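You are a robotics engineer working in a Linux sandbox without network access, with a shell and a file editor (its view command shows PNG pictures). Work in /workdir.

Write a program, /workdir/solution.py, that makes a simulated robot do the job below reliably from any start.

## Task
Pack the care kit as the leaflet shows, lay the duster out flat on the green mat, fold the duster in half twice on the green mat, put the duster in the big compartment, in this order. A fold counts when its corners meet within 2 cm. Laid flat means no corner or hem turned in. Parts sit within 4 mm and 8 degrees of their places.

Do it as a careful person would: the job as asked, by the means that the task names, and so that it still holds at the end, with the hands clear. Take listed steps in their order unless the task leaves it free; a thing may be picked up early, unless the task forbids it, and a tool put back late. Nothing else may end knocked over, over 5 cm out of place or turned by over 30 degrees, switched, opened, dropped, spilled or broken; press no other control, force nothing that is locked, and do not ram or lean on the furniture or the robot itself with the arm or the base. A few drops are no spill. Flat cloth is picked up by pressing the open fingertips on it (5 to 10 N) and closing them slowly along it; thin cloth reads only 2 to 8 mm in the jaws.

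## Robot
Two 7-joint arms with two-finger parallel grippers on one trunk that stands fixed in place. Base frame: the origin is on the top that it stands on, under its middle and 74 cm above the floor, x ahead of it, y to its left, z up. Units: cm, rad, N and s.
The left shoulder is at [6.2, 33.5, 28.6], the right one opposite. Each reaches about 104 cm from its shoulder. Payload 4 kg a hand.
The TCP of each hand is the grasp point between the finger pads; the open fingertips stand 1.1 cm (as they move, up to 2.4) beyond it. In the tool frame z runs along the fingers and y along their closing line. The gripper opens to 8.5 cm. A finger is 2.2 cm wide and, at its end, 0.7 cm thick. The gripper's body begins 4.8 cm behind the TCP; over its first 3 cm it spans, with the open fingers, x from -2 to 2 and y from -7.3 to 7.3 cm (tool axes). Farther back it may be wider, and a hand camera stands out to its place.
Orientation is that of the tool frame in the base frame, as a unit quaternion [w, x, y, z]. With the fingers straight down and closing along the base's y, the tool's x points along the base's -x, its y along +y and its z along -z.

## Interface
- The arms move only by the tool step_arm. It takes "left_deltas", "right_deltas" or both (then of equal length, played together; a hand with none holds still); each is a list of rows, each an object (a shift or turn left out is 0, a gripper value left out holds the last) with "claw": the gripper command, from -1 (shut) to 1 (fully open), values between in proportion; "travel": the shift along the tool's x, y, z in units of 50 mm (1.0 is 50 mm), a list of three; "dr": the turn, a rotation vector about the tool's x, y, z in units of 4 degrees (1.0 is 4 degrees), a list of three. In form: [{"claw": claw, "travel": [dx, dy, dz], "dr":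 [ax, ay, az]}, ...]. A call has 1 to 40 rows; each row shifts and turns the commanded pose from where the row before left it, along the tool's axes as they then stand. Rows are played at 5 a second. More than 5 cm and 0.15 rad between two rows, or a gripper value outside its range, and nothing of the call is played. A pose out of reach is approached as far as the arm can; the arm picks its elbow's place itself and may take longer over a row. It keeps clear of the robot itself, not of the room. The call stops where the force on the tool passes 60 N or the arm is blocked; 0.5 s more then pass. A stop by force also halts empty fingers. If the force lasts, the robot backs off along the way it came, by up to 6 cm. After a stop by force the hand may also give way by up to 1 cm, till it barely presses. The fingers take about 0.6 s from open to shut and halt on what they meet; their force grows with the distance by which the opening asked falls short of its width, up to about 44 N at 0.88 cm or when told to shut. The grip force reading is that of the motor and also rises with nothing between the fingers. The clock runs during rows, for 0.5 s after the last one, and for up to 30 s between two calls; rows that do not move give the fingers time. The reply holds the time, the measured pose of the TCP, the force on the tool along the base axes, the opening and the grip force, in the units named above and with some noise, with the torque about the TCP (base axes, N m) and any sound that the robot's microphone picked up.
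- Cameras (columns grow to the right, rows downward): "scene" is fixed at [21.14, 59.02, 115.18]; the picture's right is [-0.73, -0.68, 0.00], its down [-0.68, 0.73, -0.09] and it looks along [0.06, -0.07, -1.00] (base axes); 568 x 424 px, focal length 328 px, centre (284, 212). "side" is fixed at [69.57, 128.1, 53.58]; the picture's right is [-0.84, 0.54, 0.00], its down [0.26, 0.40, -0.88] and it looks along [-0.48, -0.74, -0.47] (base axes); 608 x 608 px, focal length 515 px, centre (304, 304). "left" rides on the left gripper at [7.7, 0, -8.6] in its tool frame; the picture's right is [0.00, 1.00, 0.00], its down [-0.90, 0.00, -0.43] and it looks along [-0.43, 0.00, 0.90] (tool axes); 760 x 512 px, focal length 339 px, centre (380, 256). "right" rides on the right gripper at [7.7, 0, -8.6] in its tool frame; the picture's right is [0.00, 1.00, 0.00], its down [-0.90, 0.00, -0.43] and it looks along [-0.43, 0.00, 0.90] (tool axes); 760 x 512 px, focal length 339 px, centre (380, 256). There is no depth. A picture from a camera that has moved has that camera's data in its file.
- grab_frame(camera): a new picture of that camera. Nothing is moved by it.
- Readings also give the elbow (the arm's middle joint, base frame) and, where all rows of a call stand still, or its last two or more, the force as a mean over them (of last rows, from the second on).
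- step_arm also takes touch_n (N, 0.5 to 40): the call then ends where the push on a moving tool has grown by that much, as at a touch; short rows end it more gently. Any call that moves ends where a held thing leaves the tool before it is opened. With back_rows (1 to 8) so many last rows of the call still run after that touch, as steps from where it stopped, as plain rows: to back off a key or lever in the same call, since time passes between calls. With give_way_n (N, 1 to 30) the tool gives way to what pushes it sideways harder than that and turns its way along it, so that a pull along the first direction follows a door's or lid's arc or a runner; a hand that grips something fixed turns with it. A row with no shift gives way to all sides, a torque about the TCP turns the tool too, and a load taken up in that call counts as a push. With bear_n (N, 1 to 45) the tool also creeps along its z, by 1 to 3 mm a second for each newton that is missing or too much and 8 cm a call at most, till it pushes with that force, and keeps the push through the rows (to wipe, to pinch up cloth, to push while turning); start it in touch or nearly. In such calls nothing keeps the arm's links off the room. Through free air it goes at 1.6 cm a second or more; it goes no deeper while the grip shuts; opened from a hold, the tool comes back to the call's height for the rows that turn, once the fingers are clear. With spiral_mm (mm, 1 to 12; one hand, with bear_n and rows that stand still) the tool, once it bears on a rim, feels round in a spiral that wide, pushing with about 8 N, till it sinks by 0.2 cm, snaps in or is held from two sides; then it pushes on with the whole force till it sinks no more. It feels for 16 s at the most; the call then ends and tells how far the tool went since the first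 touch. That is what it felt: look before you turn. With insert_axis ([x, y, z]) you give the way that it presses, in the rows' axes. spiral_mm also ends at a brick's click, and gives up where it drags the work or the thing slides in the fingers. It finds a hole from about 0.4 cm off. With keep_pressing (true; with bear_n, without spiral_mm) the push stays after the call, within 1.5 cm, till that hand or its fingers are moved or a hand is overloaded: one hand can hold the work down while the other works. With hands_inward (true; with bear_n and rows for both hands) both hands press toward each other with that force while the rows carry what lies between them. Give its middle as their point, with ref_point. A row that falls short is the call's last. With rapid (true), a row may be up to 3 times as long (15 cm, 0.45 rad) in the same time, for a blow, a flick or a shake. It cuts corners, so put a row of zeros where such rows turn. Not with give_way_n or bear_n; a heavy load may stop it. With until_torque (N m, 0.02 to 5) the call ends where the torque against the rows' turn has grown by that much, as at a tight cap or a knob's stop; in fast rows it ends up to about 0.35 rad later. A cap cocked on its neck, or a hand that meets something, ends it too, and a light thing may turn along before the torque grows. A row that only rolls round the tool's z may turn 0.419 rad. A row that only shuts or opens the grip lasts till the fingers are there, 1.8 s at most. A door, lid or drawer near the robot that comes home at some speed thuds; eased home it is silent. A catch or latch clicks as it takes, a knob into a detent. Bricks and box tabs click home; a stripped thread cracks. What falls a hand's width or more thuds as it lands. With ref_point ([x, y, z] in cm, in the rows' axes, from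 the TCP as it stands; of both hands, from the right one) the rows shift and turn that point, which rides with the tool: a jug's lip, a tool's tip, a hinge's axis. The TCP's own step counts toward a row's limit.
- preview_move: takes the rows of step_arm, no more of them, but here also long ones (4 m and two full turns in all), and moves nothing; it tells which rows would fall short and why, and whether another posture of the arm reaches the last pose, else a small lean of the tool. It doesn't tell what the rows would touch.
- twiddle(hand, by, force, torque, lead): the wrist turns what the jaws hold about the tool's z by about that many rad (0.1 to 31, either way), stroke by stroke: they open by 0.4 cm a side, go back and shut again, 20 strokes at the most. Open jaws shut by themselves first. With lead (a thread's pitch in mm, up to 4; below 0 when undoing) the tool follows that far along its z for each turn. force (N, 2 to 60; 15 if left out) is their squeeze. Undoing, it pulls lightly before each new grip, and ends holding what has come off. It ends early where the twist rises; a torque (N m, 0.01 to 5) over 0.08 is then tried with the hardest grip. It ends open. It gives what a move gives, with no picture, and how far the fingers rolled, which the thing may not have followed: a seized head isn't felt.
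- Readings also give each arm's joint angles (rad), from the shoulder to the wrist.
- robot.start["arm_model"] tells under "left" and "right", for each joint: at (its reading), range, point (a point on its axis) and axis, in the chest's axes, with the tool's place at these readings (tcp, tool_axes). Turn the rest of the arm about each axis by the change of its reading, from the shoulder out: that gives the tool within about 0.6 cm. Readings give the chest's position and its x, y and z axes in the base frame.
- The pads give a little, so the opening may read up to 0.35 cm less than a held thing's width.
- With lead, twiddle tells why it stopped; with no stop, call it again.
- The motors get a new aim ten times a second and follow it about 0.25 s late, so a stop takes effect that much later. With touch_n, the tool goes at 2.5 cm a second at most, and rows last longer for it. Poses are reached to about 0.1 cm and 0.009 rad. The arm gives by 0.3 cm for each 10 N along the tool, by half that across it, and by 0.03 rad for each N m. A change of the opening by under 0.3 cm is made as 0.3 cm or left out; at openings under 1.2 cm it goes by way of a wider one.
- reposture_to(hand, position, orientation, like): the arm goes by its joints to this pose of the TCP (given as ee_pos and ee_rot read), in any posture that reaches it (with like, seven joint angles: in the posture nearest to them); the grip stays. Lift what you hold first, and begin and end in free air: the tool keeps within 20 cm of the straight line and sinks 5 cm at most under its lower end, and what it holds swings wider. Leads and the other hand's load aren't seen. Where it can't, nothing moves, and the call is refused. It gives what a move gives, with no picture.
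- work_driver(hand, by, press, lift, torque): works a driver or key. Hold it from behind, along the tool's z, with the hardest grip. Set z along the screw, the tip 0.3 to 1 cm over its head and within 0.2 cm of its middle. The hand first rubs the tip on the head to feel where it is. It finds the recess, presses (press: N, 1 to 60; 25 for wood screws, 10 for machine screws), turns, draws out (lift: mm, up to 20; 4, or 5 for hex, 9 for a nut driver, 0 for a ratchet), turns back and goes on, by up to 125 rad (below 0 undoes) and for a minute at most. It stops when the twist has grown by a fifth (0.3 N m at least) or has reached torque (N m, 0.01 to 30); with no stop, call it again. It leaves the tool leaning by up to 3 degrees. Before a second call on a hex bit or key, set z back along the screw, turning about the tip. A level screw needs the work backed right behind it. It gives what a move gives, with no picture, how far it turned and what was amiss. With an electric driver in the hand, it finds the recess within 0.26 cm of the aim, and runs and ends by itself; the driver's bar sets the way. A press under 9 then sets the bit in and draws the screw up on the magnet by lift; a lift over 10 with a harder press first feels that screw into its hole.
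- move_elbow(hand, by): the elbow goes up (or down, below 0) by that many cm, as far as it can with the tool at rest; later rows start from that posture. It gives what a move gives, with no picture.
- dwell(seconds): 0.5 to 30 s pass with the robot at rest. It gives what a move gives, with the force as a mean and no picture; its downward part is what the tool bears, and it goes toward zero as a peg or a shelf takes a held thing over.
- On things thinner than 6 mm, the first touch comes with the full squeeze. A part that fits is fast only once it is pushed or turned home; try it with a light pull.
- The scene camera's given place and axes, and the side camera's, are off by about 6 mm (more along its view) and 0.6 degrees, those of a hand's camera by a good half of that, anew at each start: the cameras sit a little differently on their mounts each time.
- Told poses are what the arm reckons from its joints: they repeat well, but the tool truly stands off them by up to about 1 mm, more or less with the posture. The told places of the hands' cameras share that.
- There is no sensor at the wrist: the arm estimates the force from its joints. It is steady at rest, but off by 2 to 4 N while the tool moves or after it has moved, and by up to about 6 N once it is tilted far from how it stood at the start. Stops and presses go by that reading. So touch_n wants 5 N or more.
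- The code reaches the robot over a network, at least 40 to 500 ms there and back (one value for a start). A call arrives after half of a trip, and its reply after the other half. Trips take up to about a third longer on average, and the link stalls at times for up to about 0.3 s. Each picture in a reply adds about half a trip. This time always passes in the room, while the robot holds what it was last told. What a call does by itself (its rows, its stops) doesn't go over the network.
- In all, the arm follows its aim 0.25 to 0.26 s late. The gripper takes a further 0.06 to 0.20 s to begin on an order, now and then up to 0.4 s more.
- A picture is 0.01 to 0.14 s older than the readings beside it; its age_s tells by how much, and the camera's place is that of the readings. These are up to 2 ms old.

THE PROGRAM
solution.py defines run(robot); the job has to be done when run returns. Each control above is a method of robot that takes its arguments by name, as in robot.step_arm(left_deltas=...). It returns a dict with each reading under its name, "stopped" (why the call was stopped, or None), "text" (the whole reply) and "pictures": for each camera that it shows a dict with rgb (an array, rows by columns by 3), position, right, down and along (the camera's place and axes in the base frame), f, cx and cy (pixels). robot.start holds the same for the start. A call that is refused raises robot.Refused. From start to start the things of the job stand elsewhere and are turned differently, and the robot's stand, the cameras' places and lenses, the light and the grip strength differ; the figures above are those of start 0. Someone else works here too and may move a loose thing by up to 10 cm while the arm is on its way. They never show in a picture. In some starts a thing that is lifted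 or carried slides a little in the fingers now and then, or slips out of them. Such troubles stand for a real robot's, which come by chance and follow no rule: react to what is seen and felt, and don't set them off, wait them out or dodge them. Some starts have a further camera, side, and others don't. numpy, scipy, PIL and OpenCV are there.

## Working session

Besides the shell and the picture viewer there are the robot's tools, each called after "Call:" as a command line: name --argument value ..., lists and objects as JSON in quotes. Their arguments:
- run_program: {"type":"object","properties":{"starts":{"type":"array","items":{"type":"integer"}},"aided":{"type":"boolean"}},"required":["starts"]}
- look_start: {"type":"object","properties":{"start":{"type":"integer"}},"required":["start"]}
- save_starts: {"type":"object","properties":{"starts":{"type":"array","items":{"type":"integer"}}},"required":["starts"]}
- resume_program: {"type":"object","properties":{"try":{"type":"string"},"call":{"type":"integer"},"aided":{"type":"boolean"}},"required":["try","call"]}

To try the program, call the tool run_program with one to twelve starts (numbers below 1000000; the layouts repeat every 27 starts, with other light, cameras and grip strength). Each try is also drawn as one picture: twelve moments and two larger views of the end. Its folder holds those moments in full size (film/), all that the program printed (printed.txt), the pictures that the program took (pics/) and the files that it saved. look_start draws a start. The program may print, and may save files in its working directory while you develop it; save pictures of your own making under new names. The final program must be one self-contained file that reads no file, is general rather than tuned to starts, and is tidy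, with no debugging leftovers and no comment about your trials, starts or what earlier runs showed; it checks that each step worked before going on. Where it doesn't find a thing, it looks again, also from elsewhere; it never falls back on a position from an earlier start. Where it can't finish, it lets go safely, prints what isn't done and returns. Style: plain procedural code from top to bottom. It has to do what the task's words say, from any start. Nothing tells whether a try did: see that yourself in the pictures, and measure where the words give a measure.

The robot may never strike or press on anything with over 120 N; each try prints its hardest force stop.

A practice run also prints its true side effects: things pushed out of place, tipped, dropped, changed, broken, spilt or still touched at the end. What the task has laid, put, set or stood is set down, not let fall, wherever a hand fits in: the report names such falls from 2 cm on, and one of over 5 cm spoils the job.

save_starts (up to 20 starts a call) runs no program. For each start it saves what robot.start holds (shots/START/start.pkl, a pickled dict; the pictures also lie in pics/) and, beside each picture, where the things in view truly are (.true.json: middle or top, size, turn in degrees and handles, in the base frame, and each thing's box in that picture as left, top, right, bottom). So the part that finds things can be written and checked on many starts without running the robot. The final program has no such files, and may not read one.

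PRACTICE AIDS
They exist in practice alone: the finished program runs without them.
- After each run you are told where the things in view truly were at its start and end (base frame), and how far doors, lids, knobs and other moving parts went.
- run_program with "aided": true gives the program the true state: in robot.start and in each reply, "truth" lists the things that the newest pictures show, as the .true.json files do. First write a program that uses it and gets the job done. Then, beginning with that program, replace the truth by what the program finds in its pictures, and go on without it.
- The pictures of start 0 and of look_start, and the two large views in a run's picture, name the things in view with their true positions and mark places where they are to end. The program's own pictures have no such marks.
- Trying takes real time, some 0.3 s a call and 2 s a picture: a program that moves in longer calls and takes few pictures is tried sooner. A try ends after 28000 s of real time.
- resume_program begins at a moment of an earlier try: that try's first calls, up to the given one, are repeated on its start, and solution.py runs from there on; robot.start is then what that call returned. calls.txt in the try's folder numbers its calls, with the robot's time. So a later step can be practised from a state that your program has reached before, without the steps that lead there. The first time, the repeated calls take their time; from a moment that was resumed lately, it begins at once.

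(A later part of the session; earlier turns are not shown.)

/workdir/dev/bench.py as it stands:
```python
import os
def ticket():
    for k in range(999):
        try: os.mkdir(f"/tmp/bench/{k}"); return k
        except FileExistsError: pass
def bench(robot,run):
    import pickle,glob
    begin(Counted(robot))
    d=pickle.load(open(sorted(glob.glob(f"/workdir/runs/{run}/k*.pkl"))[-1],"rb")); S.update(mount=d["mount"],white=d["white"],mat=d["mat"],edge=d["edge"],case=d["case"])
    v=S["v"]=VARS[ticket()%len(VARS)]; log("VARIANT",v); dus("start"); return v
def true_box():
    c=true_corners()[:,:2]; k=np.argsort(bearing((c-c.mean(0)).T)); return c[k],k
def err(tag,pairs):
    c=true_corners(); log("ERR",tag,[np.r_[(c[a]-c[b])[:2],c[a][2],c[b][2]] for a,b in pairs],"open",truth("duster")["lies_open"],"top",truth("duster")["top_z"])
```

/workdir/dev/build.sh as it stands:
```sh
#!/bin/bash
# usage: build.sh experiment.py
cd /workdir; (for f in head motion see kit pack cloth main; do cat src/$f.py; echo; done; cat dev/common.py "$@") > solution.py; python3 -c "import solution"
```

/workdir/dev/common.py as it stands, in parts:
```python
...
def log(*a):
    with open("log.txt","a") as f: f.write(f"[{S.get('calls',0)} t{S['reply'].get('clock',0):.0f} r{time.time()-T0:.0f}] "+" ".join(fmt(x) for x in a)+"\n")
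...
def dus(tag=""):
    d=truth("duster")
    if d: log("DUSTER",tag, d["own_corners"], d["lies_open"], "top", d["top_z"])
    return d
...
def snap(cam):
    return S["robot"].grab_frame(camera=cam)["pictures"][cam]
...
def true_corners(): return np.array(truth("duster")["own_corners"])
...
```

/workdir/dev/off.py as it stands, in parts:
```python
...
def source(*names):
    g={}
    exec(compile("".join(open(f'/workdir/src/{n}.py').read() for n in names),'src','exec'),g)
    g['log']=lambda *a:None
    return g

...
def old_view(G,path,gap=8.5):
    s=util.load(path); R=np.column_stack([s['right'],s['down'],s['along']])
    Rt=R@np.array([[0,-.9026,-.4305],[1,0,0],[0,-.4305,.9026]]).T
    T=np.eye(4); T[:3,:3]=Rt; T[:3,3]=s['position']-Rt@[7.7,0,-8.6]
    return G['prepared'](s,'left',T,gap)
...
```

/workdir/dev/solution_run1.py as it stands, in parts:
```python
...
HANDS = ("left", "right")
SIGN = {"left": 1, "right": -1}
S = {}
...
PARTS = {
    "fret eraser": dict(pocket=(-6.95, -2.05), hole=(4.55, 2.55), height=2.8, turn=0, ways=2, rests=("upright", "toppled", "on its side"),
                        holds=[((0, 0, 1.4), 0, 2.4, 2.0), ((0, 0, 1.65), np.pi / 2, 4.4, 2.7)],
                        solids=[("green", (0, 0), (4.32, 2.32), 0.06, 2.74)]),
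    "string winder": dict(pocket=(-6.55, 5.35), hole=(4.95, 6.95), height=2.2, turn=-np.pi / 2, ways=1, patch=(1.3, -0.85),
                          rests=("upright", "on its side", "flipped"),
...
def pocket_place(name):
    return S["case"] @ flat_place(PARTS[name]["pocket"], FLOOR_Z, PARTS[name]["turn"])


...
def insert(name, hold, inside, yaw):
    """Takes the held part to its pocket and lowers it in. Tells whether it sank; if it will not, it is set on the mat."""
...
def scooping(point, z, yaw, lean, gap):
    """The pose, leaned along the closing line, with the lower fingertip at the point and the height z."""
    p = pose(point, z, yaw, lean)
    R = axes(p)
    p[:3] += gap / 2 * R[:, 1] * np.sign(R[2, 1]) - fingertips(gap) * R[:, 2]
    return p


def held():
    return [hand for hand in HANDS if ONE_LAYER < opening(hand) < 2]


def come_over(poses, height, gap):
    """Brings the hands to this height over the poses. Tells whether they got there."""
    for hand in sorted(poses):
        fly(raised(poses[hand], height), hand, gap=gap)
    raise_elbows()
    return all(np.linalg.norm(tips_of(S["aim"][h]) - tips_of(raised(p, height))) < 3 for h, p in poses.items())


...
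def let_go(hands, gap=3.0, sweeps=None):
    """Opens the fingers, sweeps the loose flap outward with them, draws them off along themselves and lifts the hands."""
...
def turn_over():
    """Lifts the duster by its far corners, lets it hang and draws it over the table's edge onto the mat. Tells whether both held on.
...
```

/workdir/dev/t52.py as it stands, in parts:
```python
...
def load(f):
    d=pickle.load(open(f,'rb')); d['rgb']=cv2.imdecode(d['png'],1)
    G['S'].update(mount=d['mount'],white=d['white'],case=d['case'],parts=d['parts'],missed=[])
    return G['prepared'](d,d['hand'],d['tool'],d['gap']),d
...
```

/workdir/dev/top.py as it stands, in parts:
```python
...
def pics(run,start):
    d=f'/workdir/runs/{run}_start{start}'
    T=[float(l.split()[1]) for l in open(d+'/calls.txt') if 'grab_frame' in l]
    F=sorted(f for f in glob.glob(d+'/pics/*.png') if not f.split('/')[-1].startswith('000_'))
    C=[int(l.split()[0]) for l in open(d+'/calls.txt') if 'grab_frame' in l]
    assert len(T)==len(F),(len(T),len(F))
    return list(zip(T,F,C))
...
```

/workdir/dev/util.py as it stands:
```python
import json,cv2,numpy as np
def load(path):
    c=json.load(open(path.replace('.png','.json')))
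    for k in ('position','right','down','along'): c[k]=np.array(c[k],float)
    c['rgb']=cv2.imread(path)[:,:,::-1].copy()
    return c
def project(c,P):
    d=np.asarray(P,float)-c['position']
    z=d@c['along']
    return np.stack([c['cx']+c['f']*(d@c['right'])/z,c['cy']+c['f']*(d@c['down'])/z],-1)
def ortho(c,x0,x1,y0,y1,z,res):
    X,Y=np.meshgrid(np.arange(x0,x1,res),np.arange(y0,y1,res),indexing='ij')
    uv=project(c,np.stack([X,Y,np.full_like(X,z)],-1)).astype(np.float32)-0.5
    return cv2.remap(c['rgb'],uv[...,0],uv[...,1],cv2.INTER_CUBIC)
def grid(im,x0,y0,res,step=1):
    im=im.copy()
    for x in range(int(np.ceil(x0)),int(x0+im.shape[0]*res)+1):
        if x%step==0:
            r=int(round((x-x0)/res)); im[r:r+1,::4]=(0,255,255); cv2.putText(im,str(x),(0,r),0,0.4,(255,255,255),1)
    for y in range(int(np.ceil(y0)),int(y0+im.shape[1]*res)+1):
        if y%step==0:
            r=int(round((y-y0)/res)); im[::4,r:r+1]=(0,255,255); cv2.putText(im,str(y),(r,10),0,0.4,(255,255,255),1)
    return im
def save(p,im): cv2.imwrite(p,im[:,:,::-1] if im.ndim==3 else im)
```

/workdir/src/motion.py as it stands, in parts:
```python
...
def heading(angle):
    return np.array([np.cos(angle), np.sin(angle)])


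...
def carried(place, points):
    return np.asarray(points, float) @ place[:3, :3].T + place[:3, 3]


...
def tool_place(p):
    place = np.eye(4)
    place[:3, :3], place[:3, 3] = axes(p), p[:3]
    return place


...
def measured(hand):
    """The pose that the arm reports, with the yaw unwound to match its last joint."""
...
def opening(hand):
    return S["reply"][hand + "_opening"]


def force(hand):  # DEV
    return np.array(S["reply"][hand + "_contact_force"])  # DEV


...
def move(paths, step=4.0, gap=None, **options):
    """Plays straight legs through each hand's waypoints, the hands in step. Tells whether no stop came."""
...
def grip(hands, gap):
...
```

View /tmp/a.png

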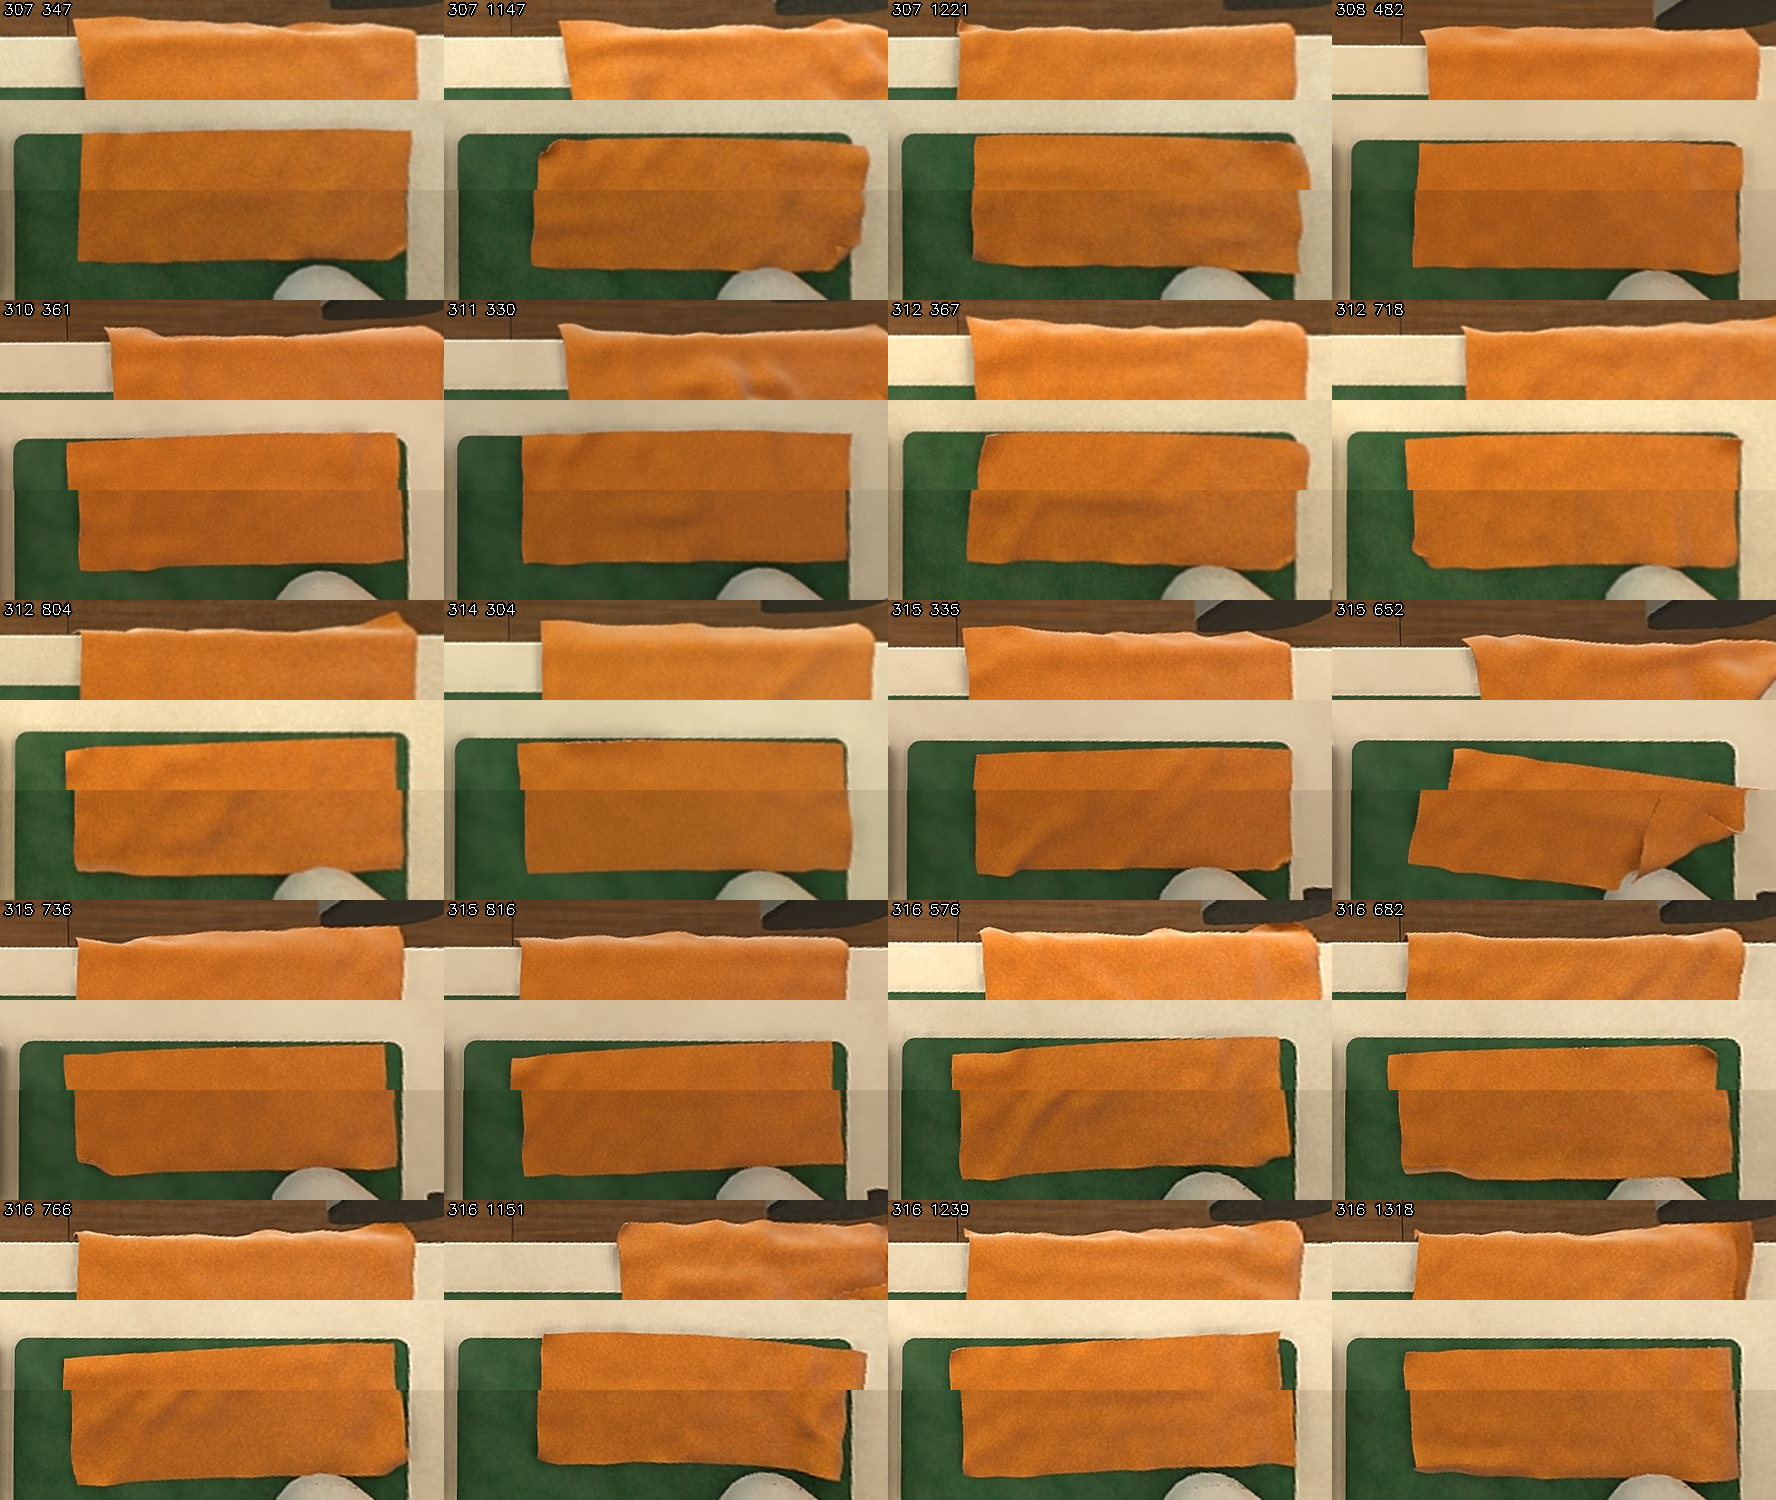

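View /tmp/b.png

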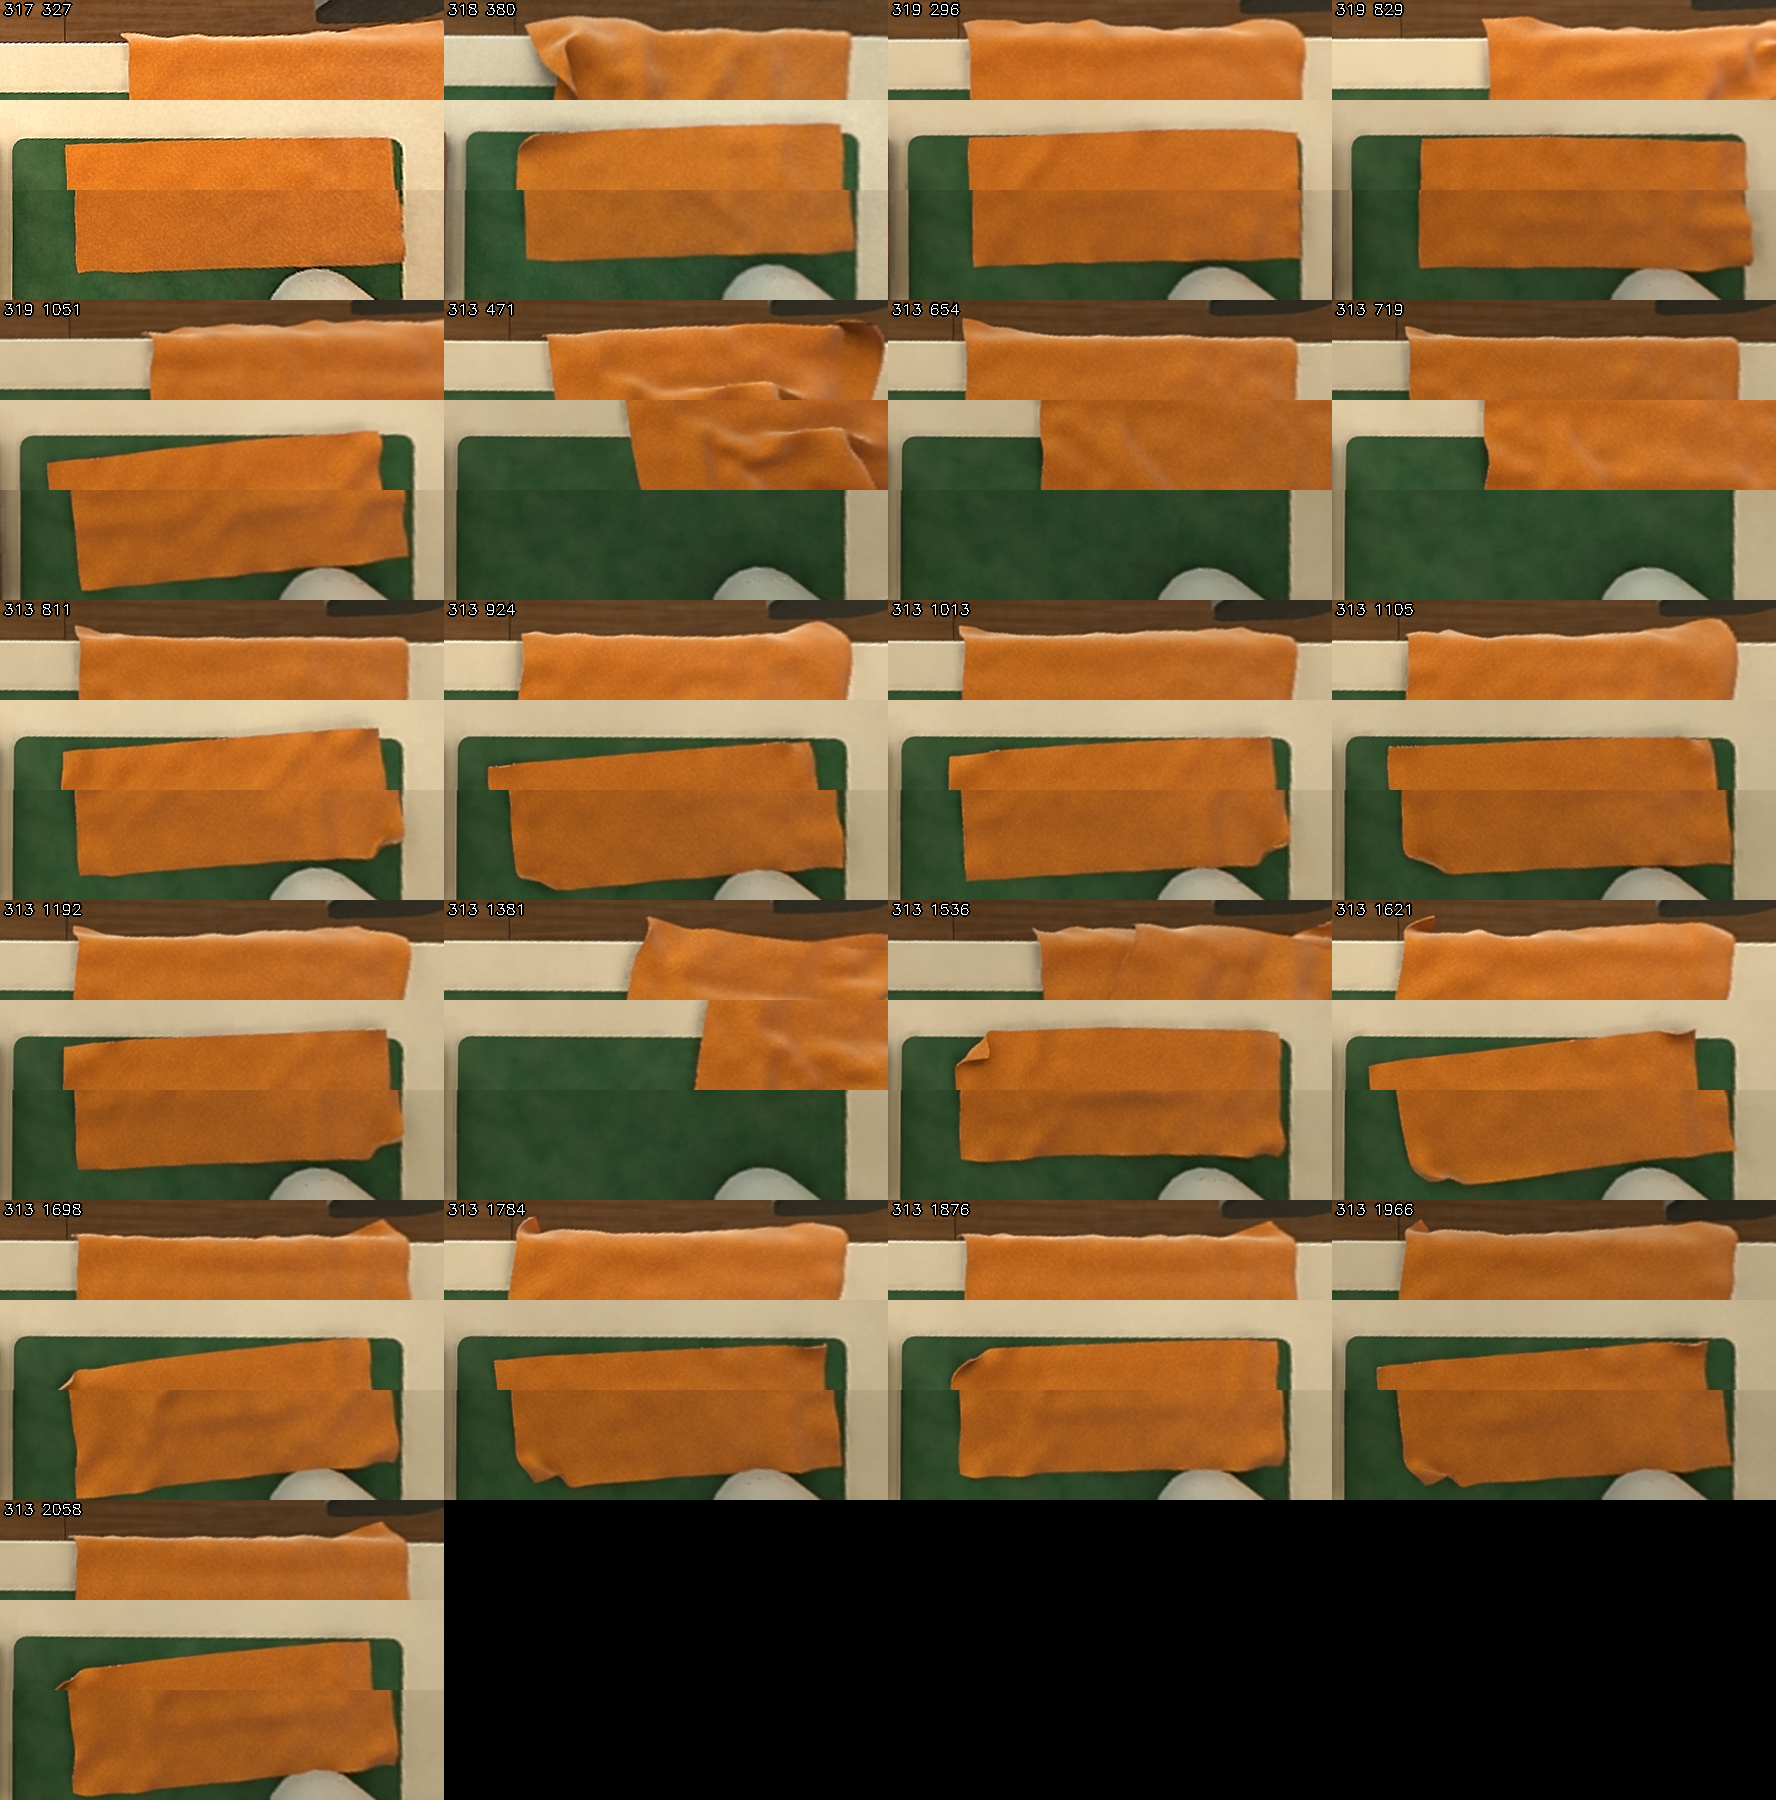

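```bash
cd /workdir && python3 - <<'E'
import cv2,json,numpy as np
im=cv2.imread('start0/pics/000_side.png'); j=json.load(open('start0/pics/000_side.json'))
R=np.column_stack([j['right'],j['down'],j['along']])
im=cv2.resize(im,None,fx=2.5,fy=2.5,interpolation=cv2.INTER_CUBIC)
for y in (20,45,70,95):
  for z in range(0,-9,-2):
    d=(np.array([45.3,y,z])-j['position'])@R; uv=(np.array([j['cx'],j['cy']])+j['f']*d[:2]/d[2])*2.5
    cv2.circle(im,tuple(int(v) for v in uv),2,(0,0,255),-1)
cv2.imwrite('/tmp/a.png',im[500:1500,100:1300])
E
grep -n "" runs/084_start315/calls.txt | sed -n 178,215p | tr '\n' ';'; echo; python3 - <<'E'
import sys; sys.path.insert(0,'/workdir/dev')
from top import *
for s in ('315','307','312'): print(s,[(t,c) for t,f,c in pics('084',s) if 330<t<530])
E
```

```text
178:178 283.3 s step_arm;179:179 284.0 s step_arm;180:180 285.6 s step_arm;181:181 289.2 s step_arm;182:182 289.2 s grab_frame;183:183 294.0 s step_arm;184:184 295.2 s step_arm;185:185 296.5 s step_arm;186:186 303.1 s step_arm;187:187 304.3 s step_arm;188:188 307.1 s step_arm;189:189 309.1 s step_arm;190:190 314.9 s step_arm;191:191 316.3 s step_arm;192:192 317.9 s step_arm;193:193 321.8 s step_arm;194:194 321.9 s grab_frame;195:195 322.9 s step_arm;196:196 324.3 s step_arm;197:197 325.9 s step_arm;198:198 328.5 s step_arm;199:199 330.6 s step_arm;200:200 330.7 s grab_frame;201:201 334.9 s step_arm;202:202 334.9 s grab_frame;203:203 340.6 s step_arm;204:204 344.3 s step_arm;205:205 345.4 s step_arm;206:206 346.8 s step_arm;207:207 353.0 s step_arm;208:208 354.5 s step_arm;209:209 357.9 s step_arm;210:210 359.9 s step_arm;211:211 359.9 s grab_frame;212:212 364.1 s step_arm;213:213 364.2 s grab_frame;214:214 370.5 s step_arm;215:215 375.4 s step_arm;
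315 [(330.7, 200), (334.9, 202), (359.9, 211), (364.2, 213), (413.7, 226), (417.4, 228), (456.6, 242), (461.1, 244), (464.3, 246), (468.4, 248), (513.6, 262), (517.9, 264), (521.0, 266), (524.4, 268), (527.4, 270)]
307 [(333.5, 192), (343.1, 198), (347.4, 200), (373.6, 209), (377.9, 211), (428.5, 224), (432.1, 226), (471.7, 240), (475.7, 242), (478.4, 244), (481.8, 246), (527.0, 260)]
312 [(352.9, 183), (363.6, 189), (367.4, 191), (393.5, 200), (398.0, 202), (448.1, 215), (451.9, 217), (497.7, 231), (502.2, 233), (505.6, 235), (509.1, 237)]
```

View /tmp/a.png

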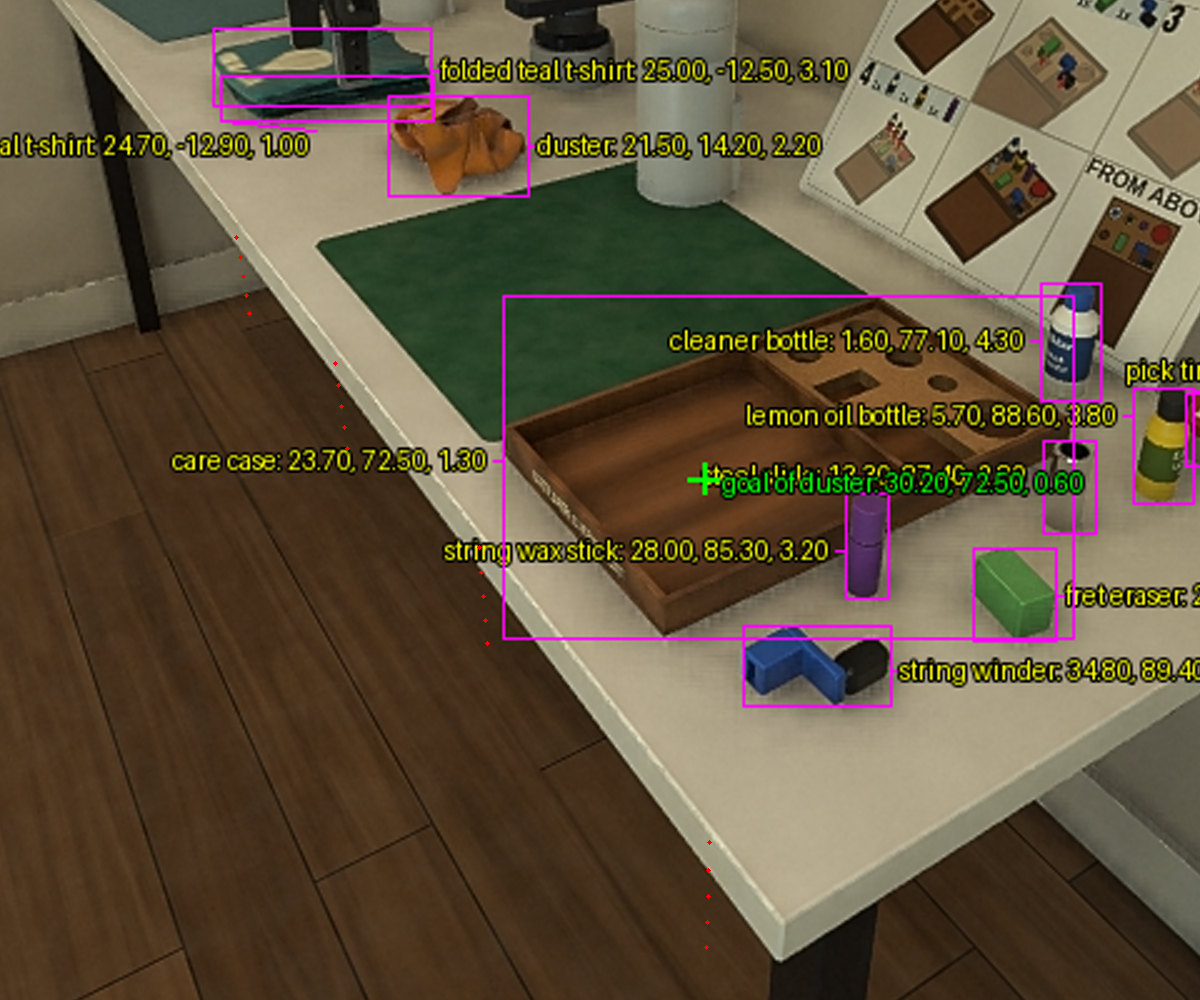

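```bash
cd /workdir && cat > dev/replay.py <<'E'
"""state of a clean run, recomputed from its pictures"""
import sys,pickle; sys.path.insert(0,'/workdir/dev')
import numpy as np, off, top
def state(run,start):
    G=off.source('head','motion','see','kit','pack','cloth'); S=G['S']
    S.update(mount={},white={},shoulder={'left':np.array([6.2,33.5,28.6]),'right':np.array([6.2,-33.5,28.6])},parts={},packed=[],missed=[])
    P=top.pics(run,start); it=iter(P)
    G['view_from']=lambda *a: off.old_view(G,next(it)[1]); G['overview']=lambda s:[off.old_view(G,next(it)[1]) for _ in range(2)]
    G['show']=G['dus']=lambda *a,**k:None
    G['find_case'](); G['find_mat']()
    return G,P
if __name__=='__main__':
    for s in sys.argv[2:]:
        G,P=state(sys.argv[1],s); S=G['S']; print(s,S['mat'].round(2),round(S['edge'],2),S['case'][:2,3].round(2))
        pickle.dump({k:S[k] for k in ('mount','white','mat','edge','case')},open(f'/workdir/runs/{sys.argv[1]}_start{s}/k000.pkl','wb'))
E
python3 dev/replay.py 084 307 308 310 311 312 313 314 315 316 317 318 319; grep -n "def at_edge" -A22 src/cloth.py
```

```text
412:def at_edge(hand, y, z, gap):
413-    """The pose that points along the table's front edge, with the lower fingertip at this y and z, and the closer to the edge the lower it is."""
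414-    back = SIGN[hand] * (np.pi / 2 - 0.25)
415-    return scooping((S["edge"] + 1.7 + 0.06 * z, y), z, back - np.pi / 2, -1.05 * heading(back), gap)
416-
417-
418-def take_corners(ring, width):
419-    """Each hand comes from its side and shuts on the corner that hangs over the table's edge. Tells whether both hold."""
420-    rim = ring[np.abs(ring[:, 0] - S["edge"] + 0.5) < 1, 1]
421-    log("rim", rim.min(initial=99), rim.max(initial=0))  # DEV
422-    if not len(rim) or not 0.8 < np.ptp(rim) / width < 1.15:
423-        return False
424-    sides, gaps = {"right": rim.min(), "left": rim.max()}, np.r_[np.linspace(8.5, 0, 10), 0, 0]
425-    outside = {h: at_edge(h, sides[h] + 2.5 * SIGN[h], -5, 8.5) for h in HANDS}
426-    if come_over(outside, 14, 8.5) and move({h: [outside[h], shifted(outside[h], (0, -(2.5 + DEPTH) * SIGN[h]))] for h in HANDS}, step=1.5):
427-        move({h: [at_edge(h, sides[h] - DEPTH * SIGN[h], 0.2 - 5.2 * gap / 8.5, gap) for gap in gaps] for h in HANDS}, gap=gaps)
428-    rel("corners")  # DEV
429-    if len(held()) < 2:
430-        let_go(HANDS)
431-    return len(held()) == 2
432-
433-
434-def rolled(hand, point, z, roll, lean):Traceback (most recent call last):
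  File "/workdir/dev/replay.py", line 14, in <module>
    G,P=state(sys.argv[1],s); S=G['S']; print(s,S['mat'].round(2),round(S['edge'],2),S['case'][:2,3].round(2))
        ~~~~~^^^^^^^^^^^^^^^
  File "/workdir/dev/replay.py", line 10, in state
    G['find_case'](); G['find_mat']()
                      ~~~~~~~~~~~~~^^
  File "src", line 1033, in find_mat
NameError: name 'truth' is not defined
```

```bash
cd /workdir && python3 - <<'E'
s=open('dev/off.py').read()
s=s.replace('''"".join(open(f'/workdir/src/{n}.py').read() for n in names)''','''"".join(l for n in names for l in open(f'/workdir/src/{n}.py') if not l.rstrip().endswith("# DEV"))''')
open('dev/off.py','w').write(s)
E
python3 dev/replay.py 084 307 308 310 311 312 313 314 315 316 317 318 319
```

```text
307 [22.5  43.15] 45.3 [23.59 72.41]
308 [22.5  43.22] 45.15 [23.65 72.32]
310 [22.72 42.92] 45.3 [23.68 72.24]
311 [22.5  42.92] 45.15 [23.67 72.1 ]
312 [22.65 43.  ] 45.3 [23.57 72.23]
313 [22.87 42.85] 45.45 [23.7 72.2]
314 [22.42 43.15] 45.15 [23.52 72.33]
315 [22.5 43. ] 45.15 [23.55 72.24]
316 [22.87 42.78] 45.3 [23.72 72.19]
317 [22.65 43.15] 45.3 [23.74 72.36]
318 [22.87 43.  ] 45.6 [23.84 72.33]
319 [22.95 43.  ] 45.45 [23.71 72.44]
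```

```bash
cd /workdir && cat > dev/e36.py <<'E'
exec(open("/workdir/dev/vars36.py").read())
def shot(tag):
    cv2.imwrite(f"s_{tag}.png",np.hstack([snap(h)["rgb"][:,:,::-1] for h in HANDS]))
def where(tag):
    c=true_corners(); o={}
    for h in HANDS:
        T=tool_place(measured(h)); k=np.argmin(np.linalg.norm(c-T[:3,3],axis=1)); o[h]=(c[k]-[45.3,0,0],carried(np.linalg.inv(T),c[k]),opening(h),force(h))
    log("AT",tag,o)
def run(robot):
    v=bench(robot,v_run); S.update(parts={n:pocket_place(n) for n in PARTS},packed=[],missed=[],limit=1e9)
    sides=v_sides
    def at(h,x,depth,z,gap):
        back=SIGN[h]*(np.pi/2-v["yaw"])
        return scooping((S["edge"]+x,sides[h]-depth*SIGN[h]),z,back-np.pi/2,-v.get("lean",1.05)*heading(back),gap)
    way=v["way"]; x,d,z,g=way[0]
    come_over({h:at(h,x+0.5,-2.5,z,g) for h in HANDS},14,g)
    move({h:[at(h,x+0.5,-2.5,z,g),at(h,*way[0])] for h in HANDS},step=1.5); where("in"); shot("a")
    for k,(a,b) in enumerate(zip(way,way[1:])):
        m=np.linspace(a,b,3)[1:]
        move({h:[at(h,*w) for w in m] for h in HANDS},gap=m[:,3]); where(k)
        if k==len(way)-3: shot("b")
    grip(HANDS,0); where("shut"); shot("c")
    if v.get("lay",1) and len(held())==2:
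        turn_over(); where("over"); let_go(HANDS,2.5); dus("laid"); cv2.imwrite("s_d.png",snap("scene")["rgb"][:,:,::-1])
E
python3 - <<'E'
import sys; sys.path.insert(0,'/workdir/dev')
import replay,off,numpy as np
G,P=replay.state('084','315'); S=G['S']
V=[off.old_view(G,f) for t,f,c in P if c in (211,213)]
ring=G['outline_in'](V,0.2); rim=ring[np.abs(ring[:,0]-S['edge']+0.5)<1,1]; print(rim.min(),rim.max())
open('/workdir/dev/vars36.py','w').write(f'''v_run="084_start315"; v_sides=dict(right={rim.min():.2f},left={rim.max():.2f})
VARS=[dict(yaw=0.12,way=[(1.25,2.9,-5.2,8.5),(1.25,2.9,-4.0,7),(1.45,2.8,-3.0,5.3),(1.8,2.6,-2.0,3.7),(1.9,2.5,-0.9,1.8),(1.7,2.5,0.2,0)])]
''')
E
rm -rf /tmp/bench; mkdir /tmp/bench; dev/build.sh dev/bench.py dev/e36.py
```

```text
18.81906241455898 48.3499866168397
```

Call:
resume_program --try "084_start315" --call 213 --aided true

```text
start 315: the program ran to its end; ended at 399 s after 21 calls; force stops 0; side effects: none; picture: runs/085_start315/film.png
truly, at the start (base frame, cm): string wax stick middle [18.9, 95.3, 3.2], turned 161.0 degrees; cleaner bottle middle [22.6, 87.5, 4.3], turned -144.0 degrees; lemon oil bottle middle [38.5, 92.3, 3.8], turned -163.0 degrees; pick tin middle [1.2, 90.6, 1.5], turned -65.0 degrees; steel slide middle [3.6, 74.3, 2.8], turned 118.0 degrees; fret eraser middle [16.2, 89.7, 1.4], turned 55.0 degrees; string winder middle [30.8, 91.6, 1.1], turned 80.0 degrees; duster middle [23.4, 13.4, 2.2], its own corners [[16.0, 8.2, 0.6], [19.5, 15.3, 0.1], [25.9, 21.5, 0.1], [26.5, 3.8, 0.1]], 21% lying open; green mat top [22.7, 43.0, 0.2], turned 90.0 degrees; big compartment top [30.2, 72.5, 0.6], turned 90.0 degrees; leaflet middle [-11.0, 63.1, 13.3], turned 85.0 degrees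; care case middle [23.7, 72.5, 1.3], turned 90.0 degrees; folded teal t-shirt middle [25.0, -12.5, 3.1], turned 91.0 degrees; folded teal t-shirt middle [24.7, -12.9, 1.0], turned 89.0 degrees
truly, at the end (base frame, cm): string wax stick middle [10.7, 73.8, 3.8], turned 162.0 degrees; cleaner bottle middle [10.7, 65.3, 4.9], turned -142.0 degrees; lemon oil bottle middle [10.7, 69.8, 4.4], turned -161.0 degrees; pick tin middle [10.6, 79.0, 2.1], turned -17.0 degrees; steel slide middle [16.7, 65.5, 3.4], turned 171.0 degrees; fret eraser middle [16.7, 70.4, 2.0], turned 90.0 degrees; string winder middle [17.2, 77.9, 1.7], turned 91.0 degrees; duster middle [25.4, 40.1, 0.3], its own corners [[39.9, 24.9, 0.3], [10.3, 26.3, 1.0], [11.0, 55.5, 0.3], [40.6, 53.6, 0.6]], 100% lying open; green mat top [22.7, 43.0, 0.2], turned 90.0 degrees; big compartment top [30.2, 72.6, 0.6], turned 90.0 degrees; care case middle [23.7, 72.6, 1.3], turned 90.0 degrees; leaflet middle [-11.0, 63.1, 13.3], turned 85.0 degrees; folded teal t-shirt middle [25.0, -12.5, 3.1], turned 91.0 degrees; folded teal t-shirt middle [24.7, -12.9, 1.0], turned 89.0 degrees
```

```bash
cd /workdir; d=$(ls -d runs/*_start315 | tail -1); echo $d; grep -v " move " $d/log.txt | cut -c1-330; python3 - $d <<'E'
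import sys,cv2,numpy as np
d=sys.argv[1]; cv2.imwrite('/tmp/a.png',np.vstack([cv2.imread(f'{d}/s_{t}.png') for t in 'abc']))
E
```

```text
runs/085_start315
[0 t364 r708] VARIANT {yaw: 0.12, way: [[1.25 2.90 -5.20 8.50] [1.25 2.90 -4.00 7] [1.45 2.80 -3.00 5.30] [1.80 2.60 -2.00 3.70] [1.90 2.50 -0.90 1.80] [1.70 2.50 0.20 0]]}
[0 t364 r708] DUSTER start [[18.90 17.90 0.10] [46.60 19.50 -2.40] [47.00 48.60 -0.30] [21.60 38.10 0.30]] 0.82 top 2.10
[3 t379 r727] AT in {left: [[1.70 48.60 -0.30] [-0.11 1.73 -4.28] 8.51 [-0.40 1.20 -0.30]], right: [[1.30 19.50 -2.40] [-0.02 2.77 -2.21] 8.51 [3.30 -2.40 2.00]]}
[6 t380 r732] AT 0 {left: [[1.70 48.60 -0.30] [-0.14 2.01 -3.12] 7.04 [1.60 0.70 0.10]], right: [[1.30 19.50 -2.40] [0.04 3.08 -1.13] 7.00 [4.90 -0.90 0.10]]}
[7 t382 r736] AT 1 {left: [[1.70 48.60 -0.30] [0.06 1.98 -2.06] 5.33 [1.90 -0.50 1.90]], right: [[1.50 19.20 -1.70] [0.05 2.54 -0.65] 5.33 [0.80 -2.40 0.70]]}
[8 t383 r740] AT 2 {left: [[1.70 48.60 -0.10] [0.38 1.76 -1.27] 3.73 [1.80 0.60 0.70]], right: [[2.10 19.30 -0.80] [0.33 1.69 -0.12] 3.67 [-0.20 -2.20 1.80]]}
[9 t384 r744] AT 3 {left: [[1.70 48.30 0.80] [0.40 0.71 -0.70] 1.84 [0.00 1.70 0.50]], right: [[2.90 19.60 0.10] [1.10 0.75 0.33] 1.80 [0.90 -1.40 1.00]]}
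[12 t385 r752] AT 4 {left: [[1.50 48.40 1.80] [0.44 0.01 -0.77] 0.16 [0.10 0.00 0.00]], right: [[2.80 19.60 1.10] [1.16 -0.03 0.34] 0.16 [2.10 -0.80 1.60]]}
[13 t386 r754] AT shut {left: [[1.50 48.40 1.80] [0.43 -0.01 -0.79] 0.16 [0.10 0.00 0.00]], right: [[2.80 19.60 1.10] [1.16 -0.06 0.34] 0.16 [2.20 -0.80 1.60]]}
[17 t388 r764] stretched 24.30 24.56 {left: [[1.40 0.60 0.00] 0.16], right: [[1.20 0.00 -0.20] 0.16]} None
[17 t388 r764] turn over 24.56 12.00 0.90 0.00 0.45
[18 t396 r797] AT over {left: [[-32.50 53.40 5.50] [0.81 -0.06 -0.79] 0.16 [0.70 -0.80 -2.20]], right: [[-34.60 26.70 3.10] [1.16 0.10 0.37] 0.20 [0.80 -1.00 0.70]]}
[20 t399 r804] DUSTER laid [[39.90 24.90 0.30] [10.30 26.30 1.00] [11.00 55.50 0.30] [40.60 53.60 0.60]] 1.00 top 1.00
```

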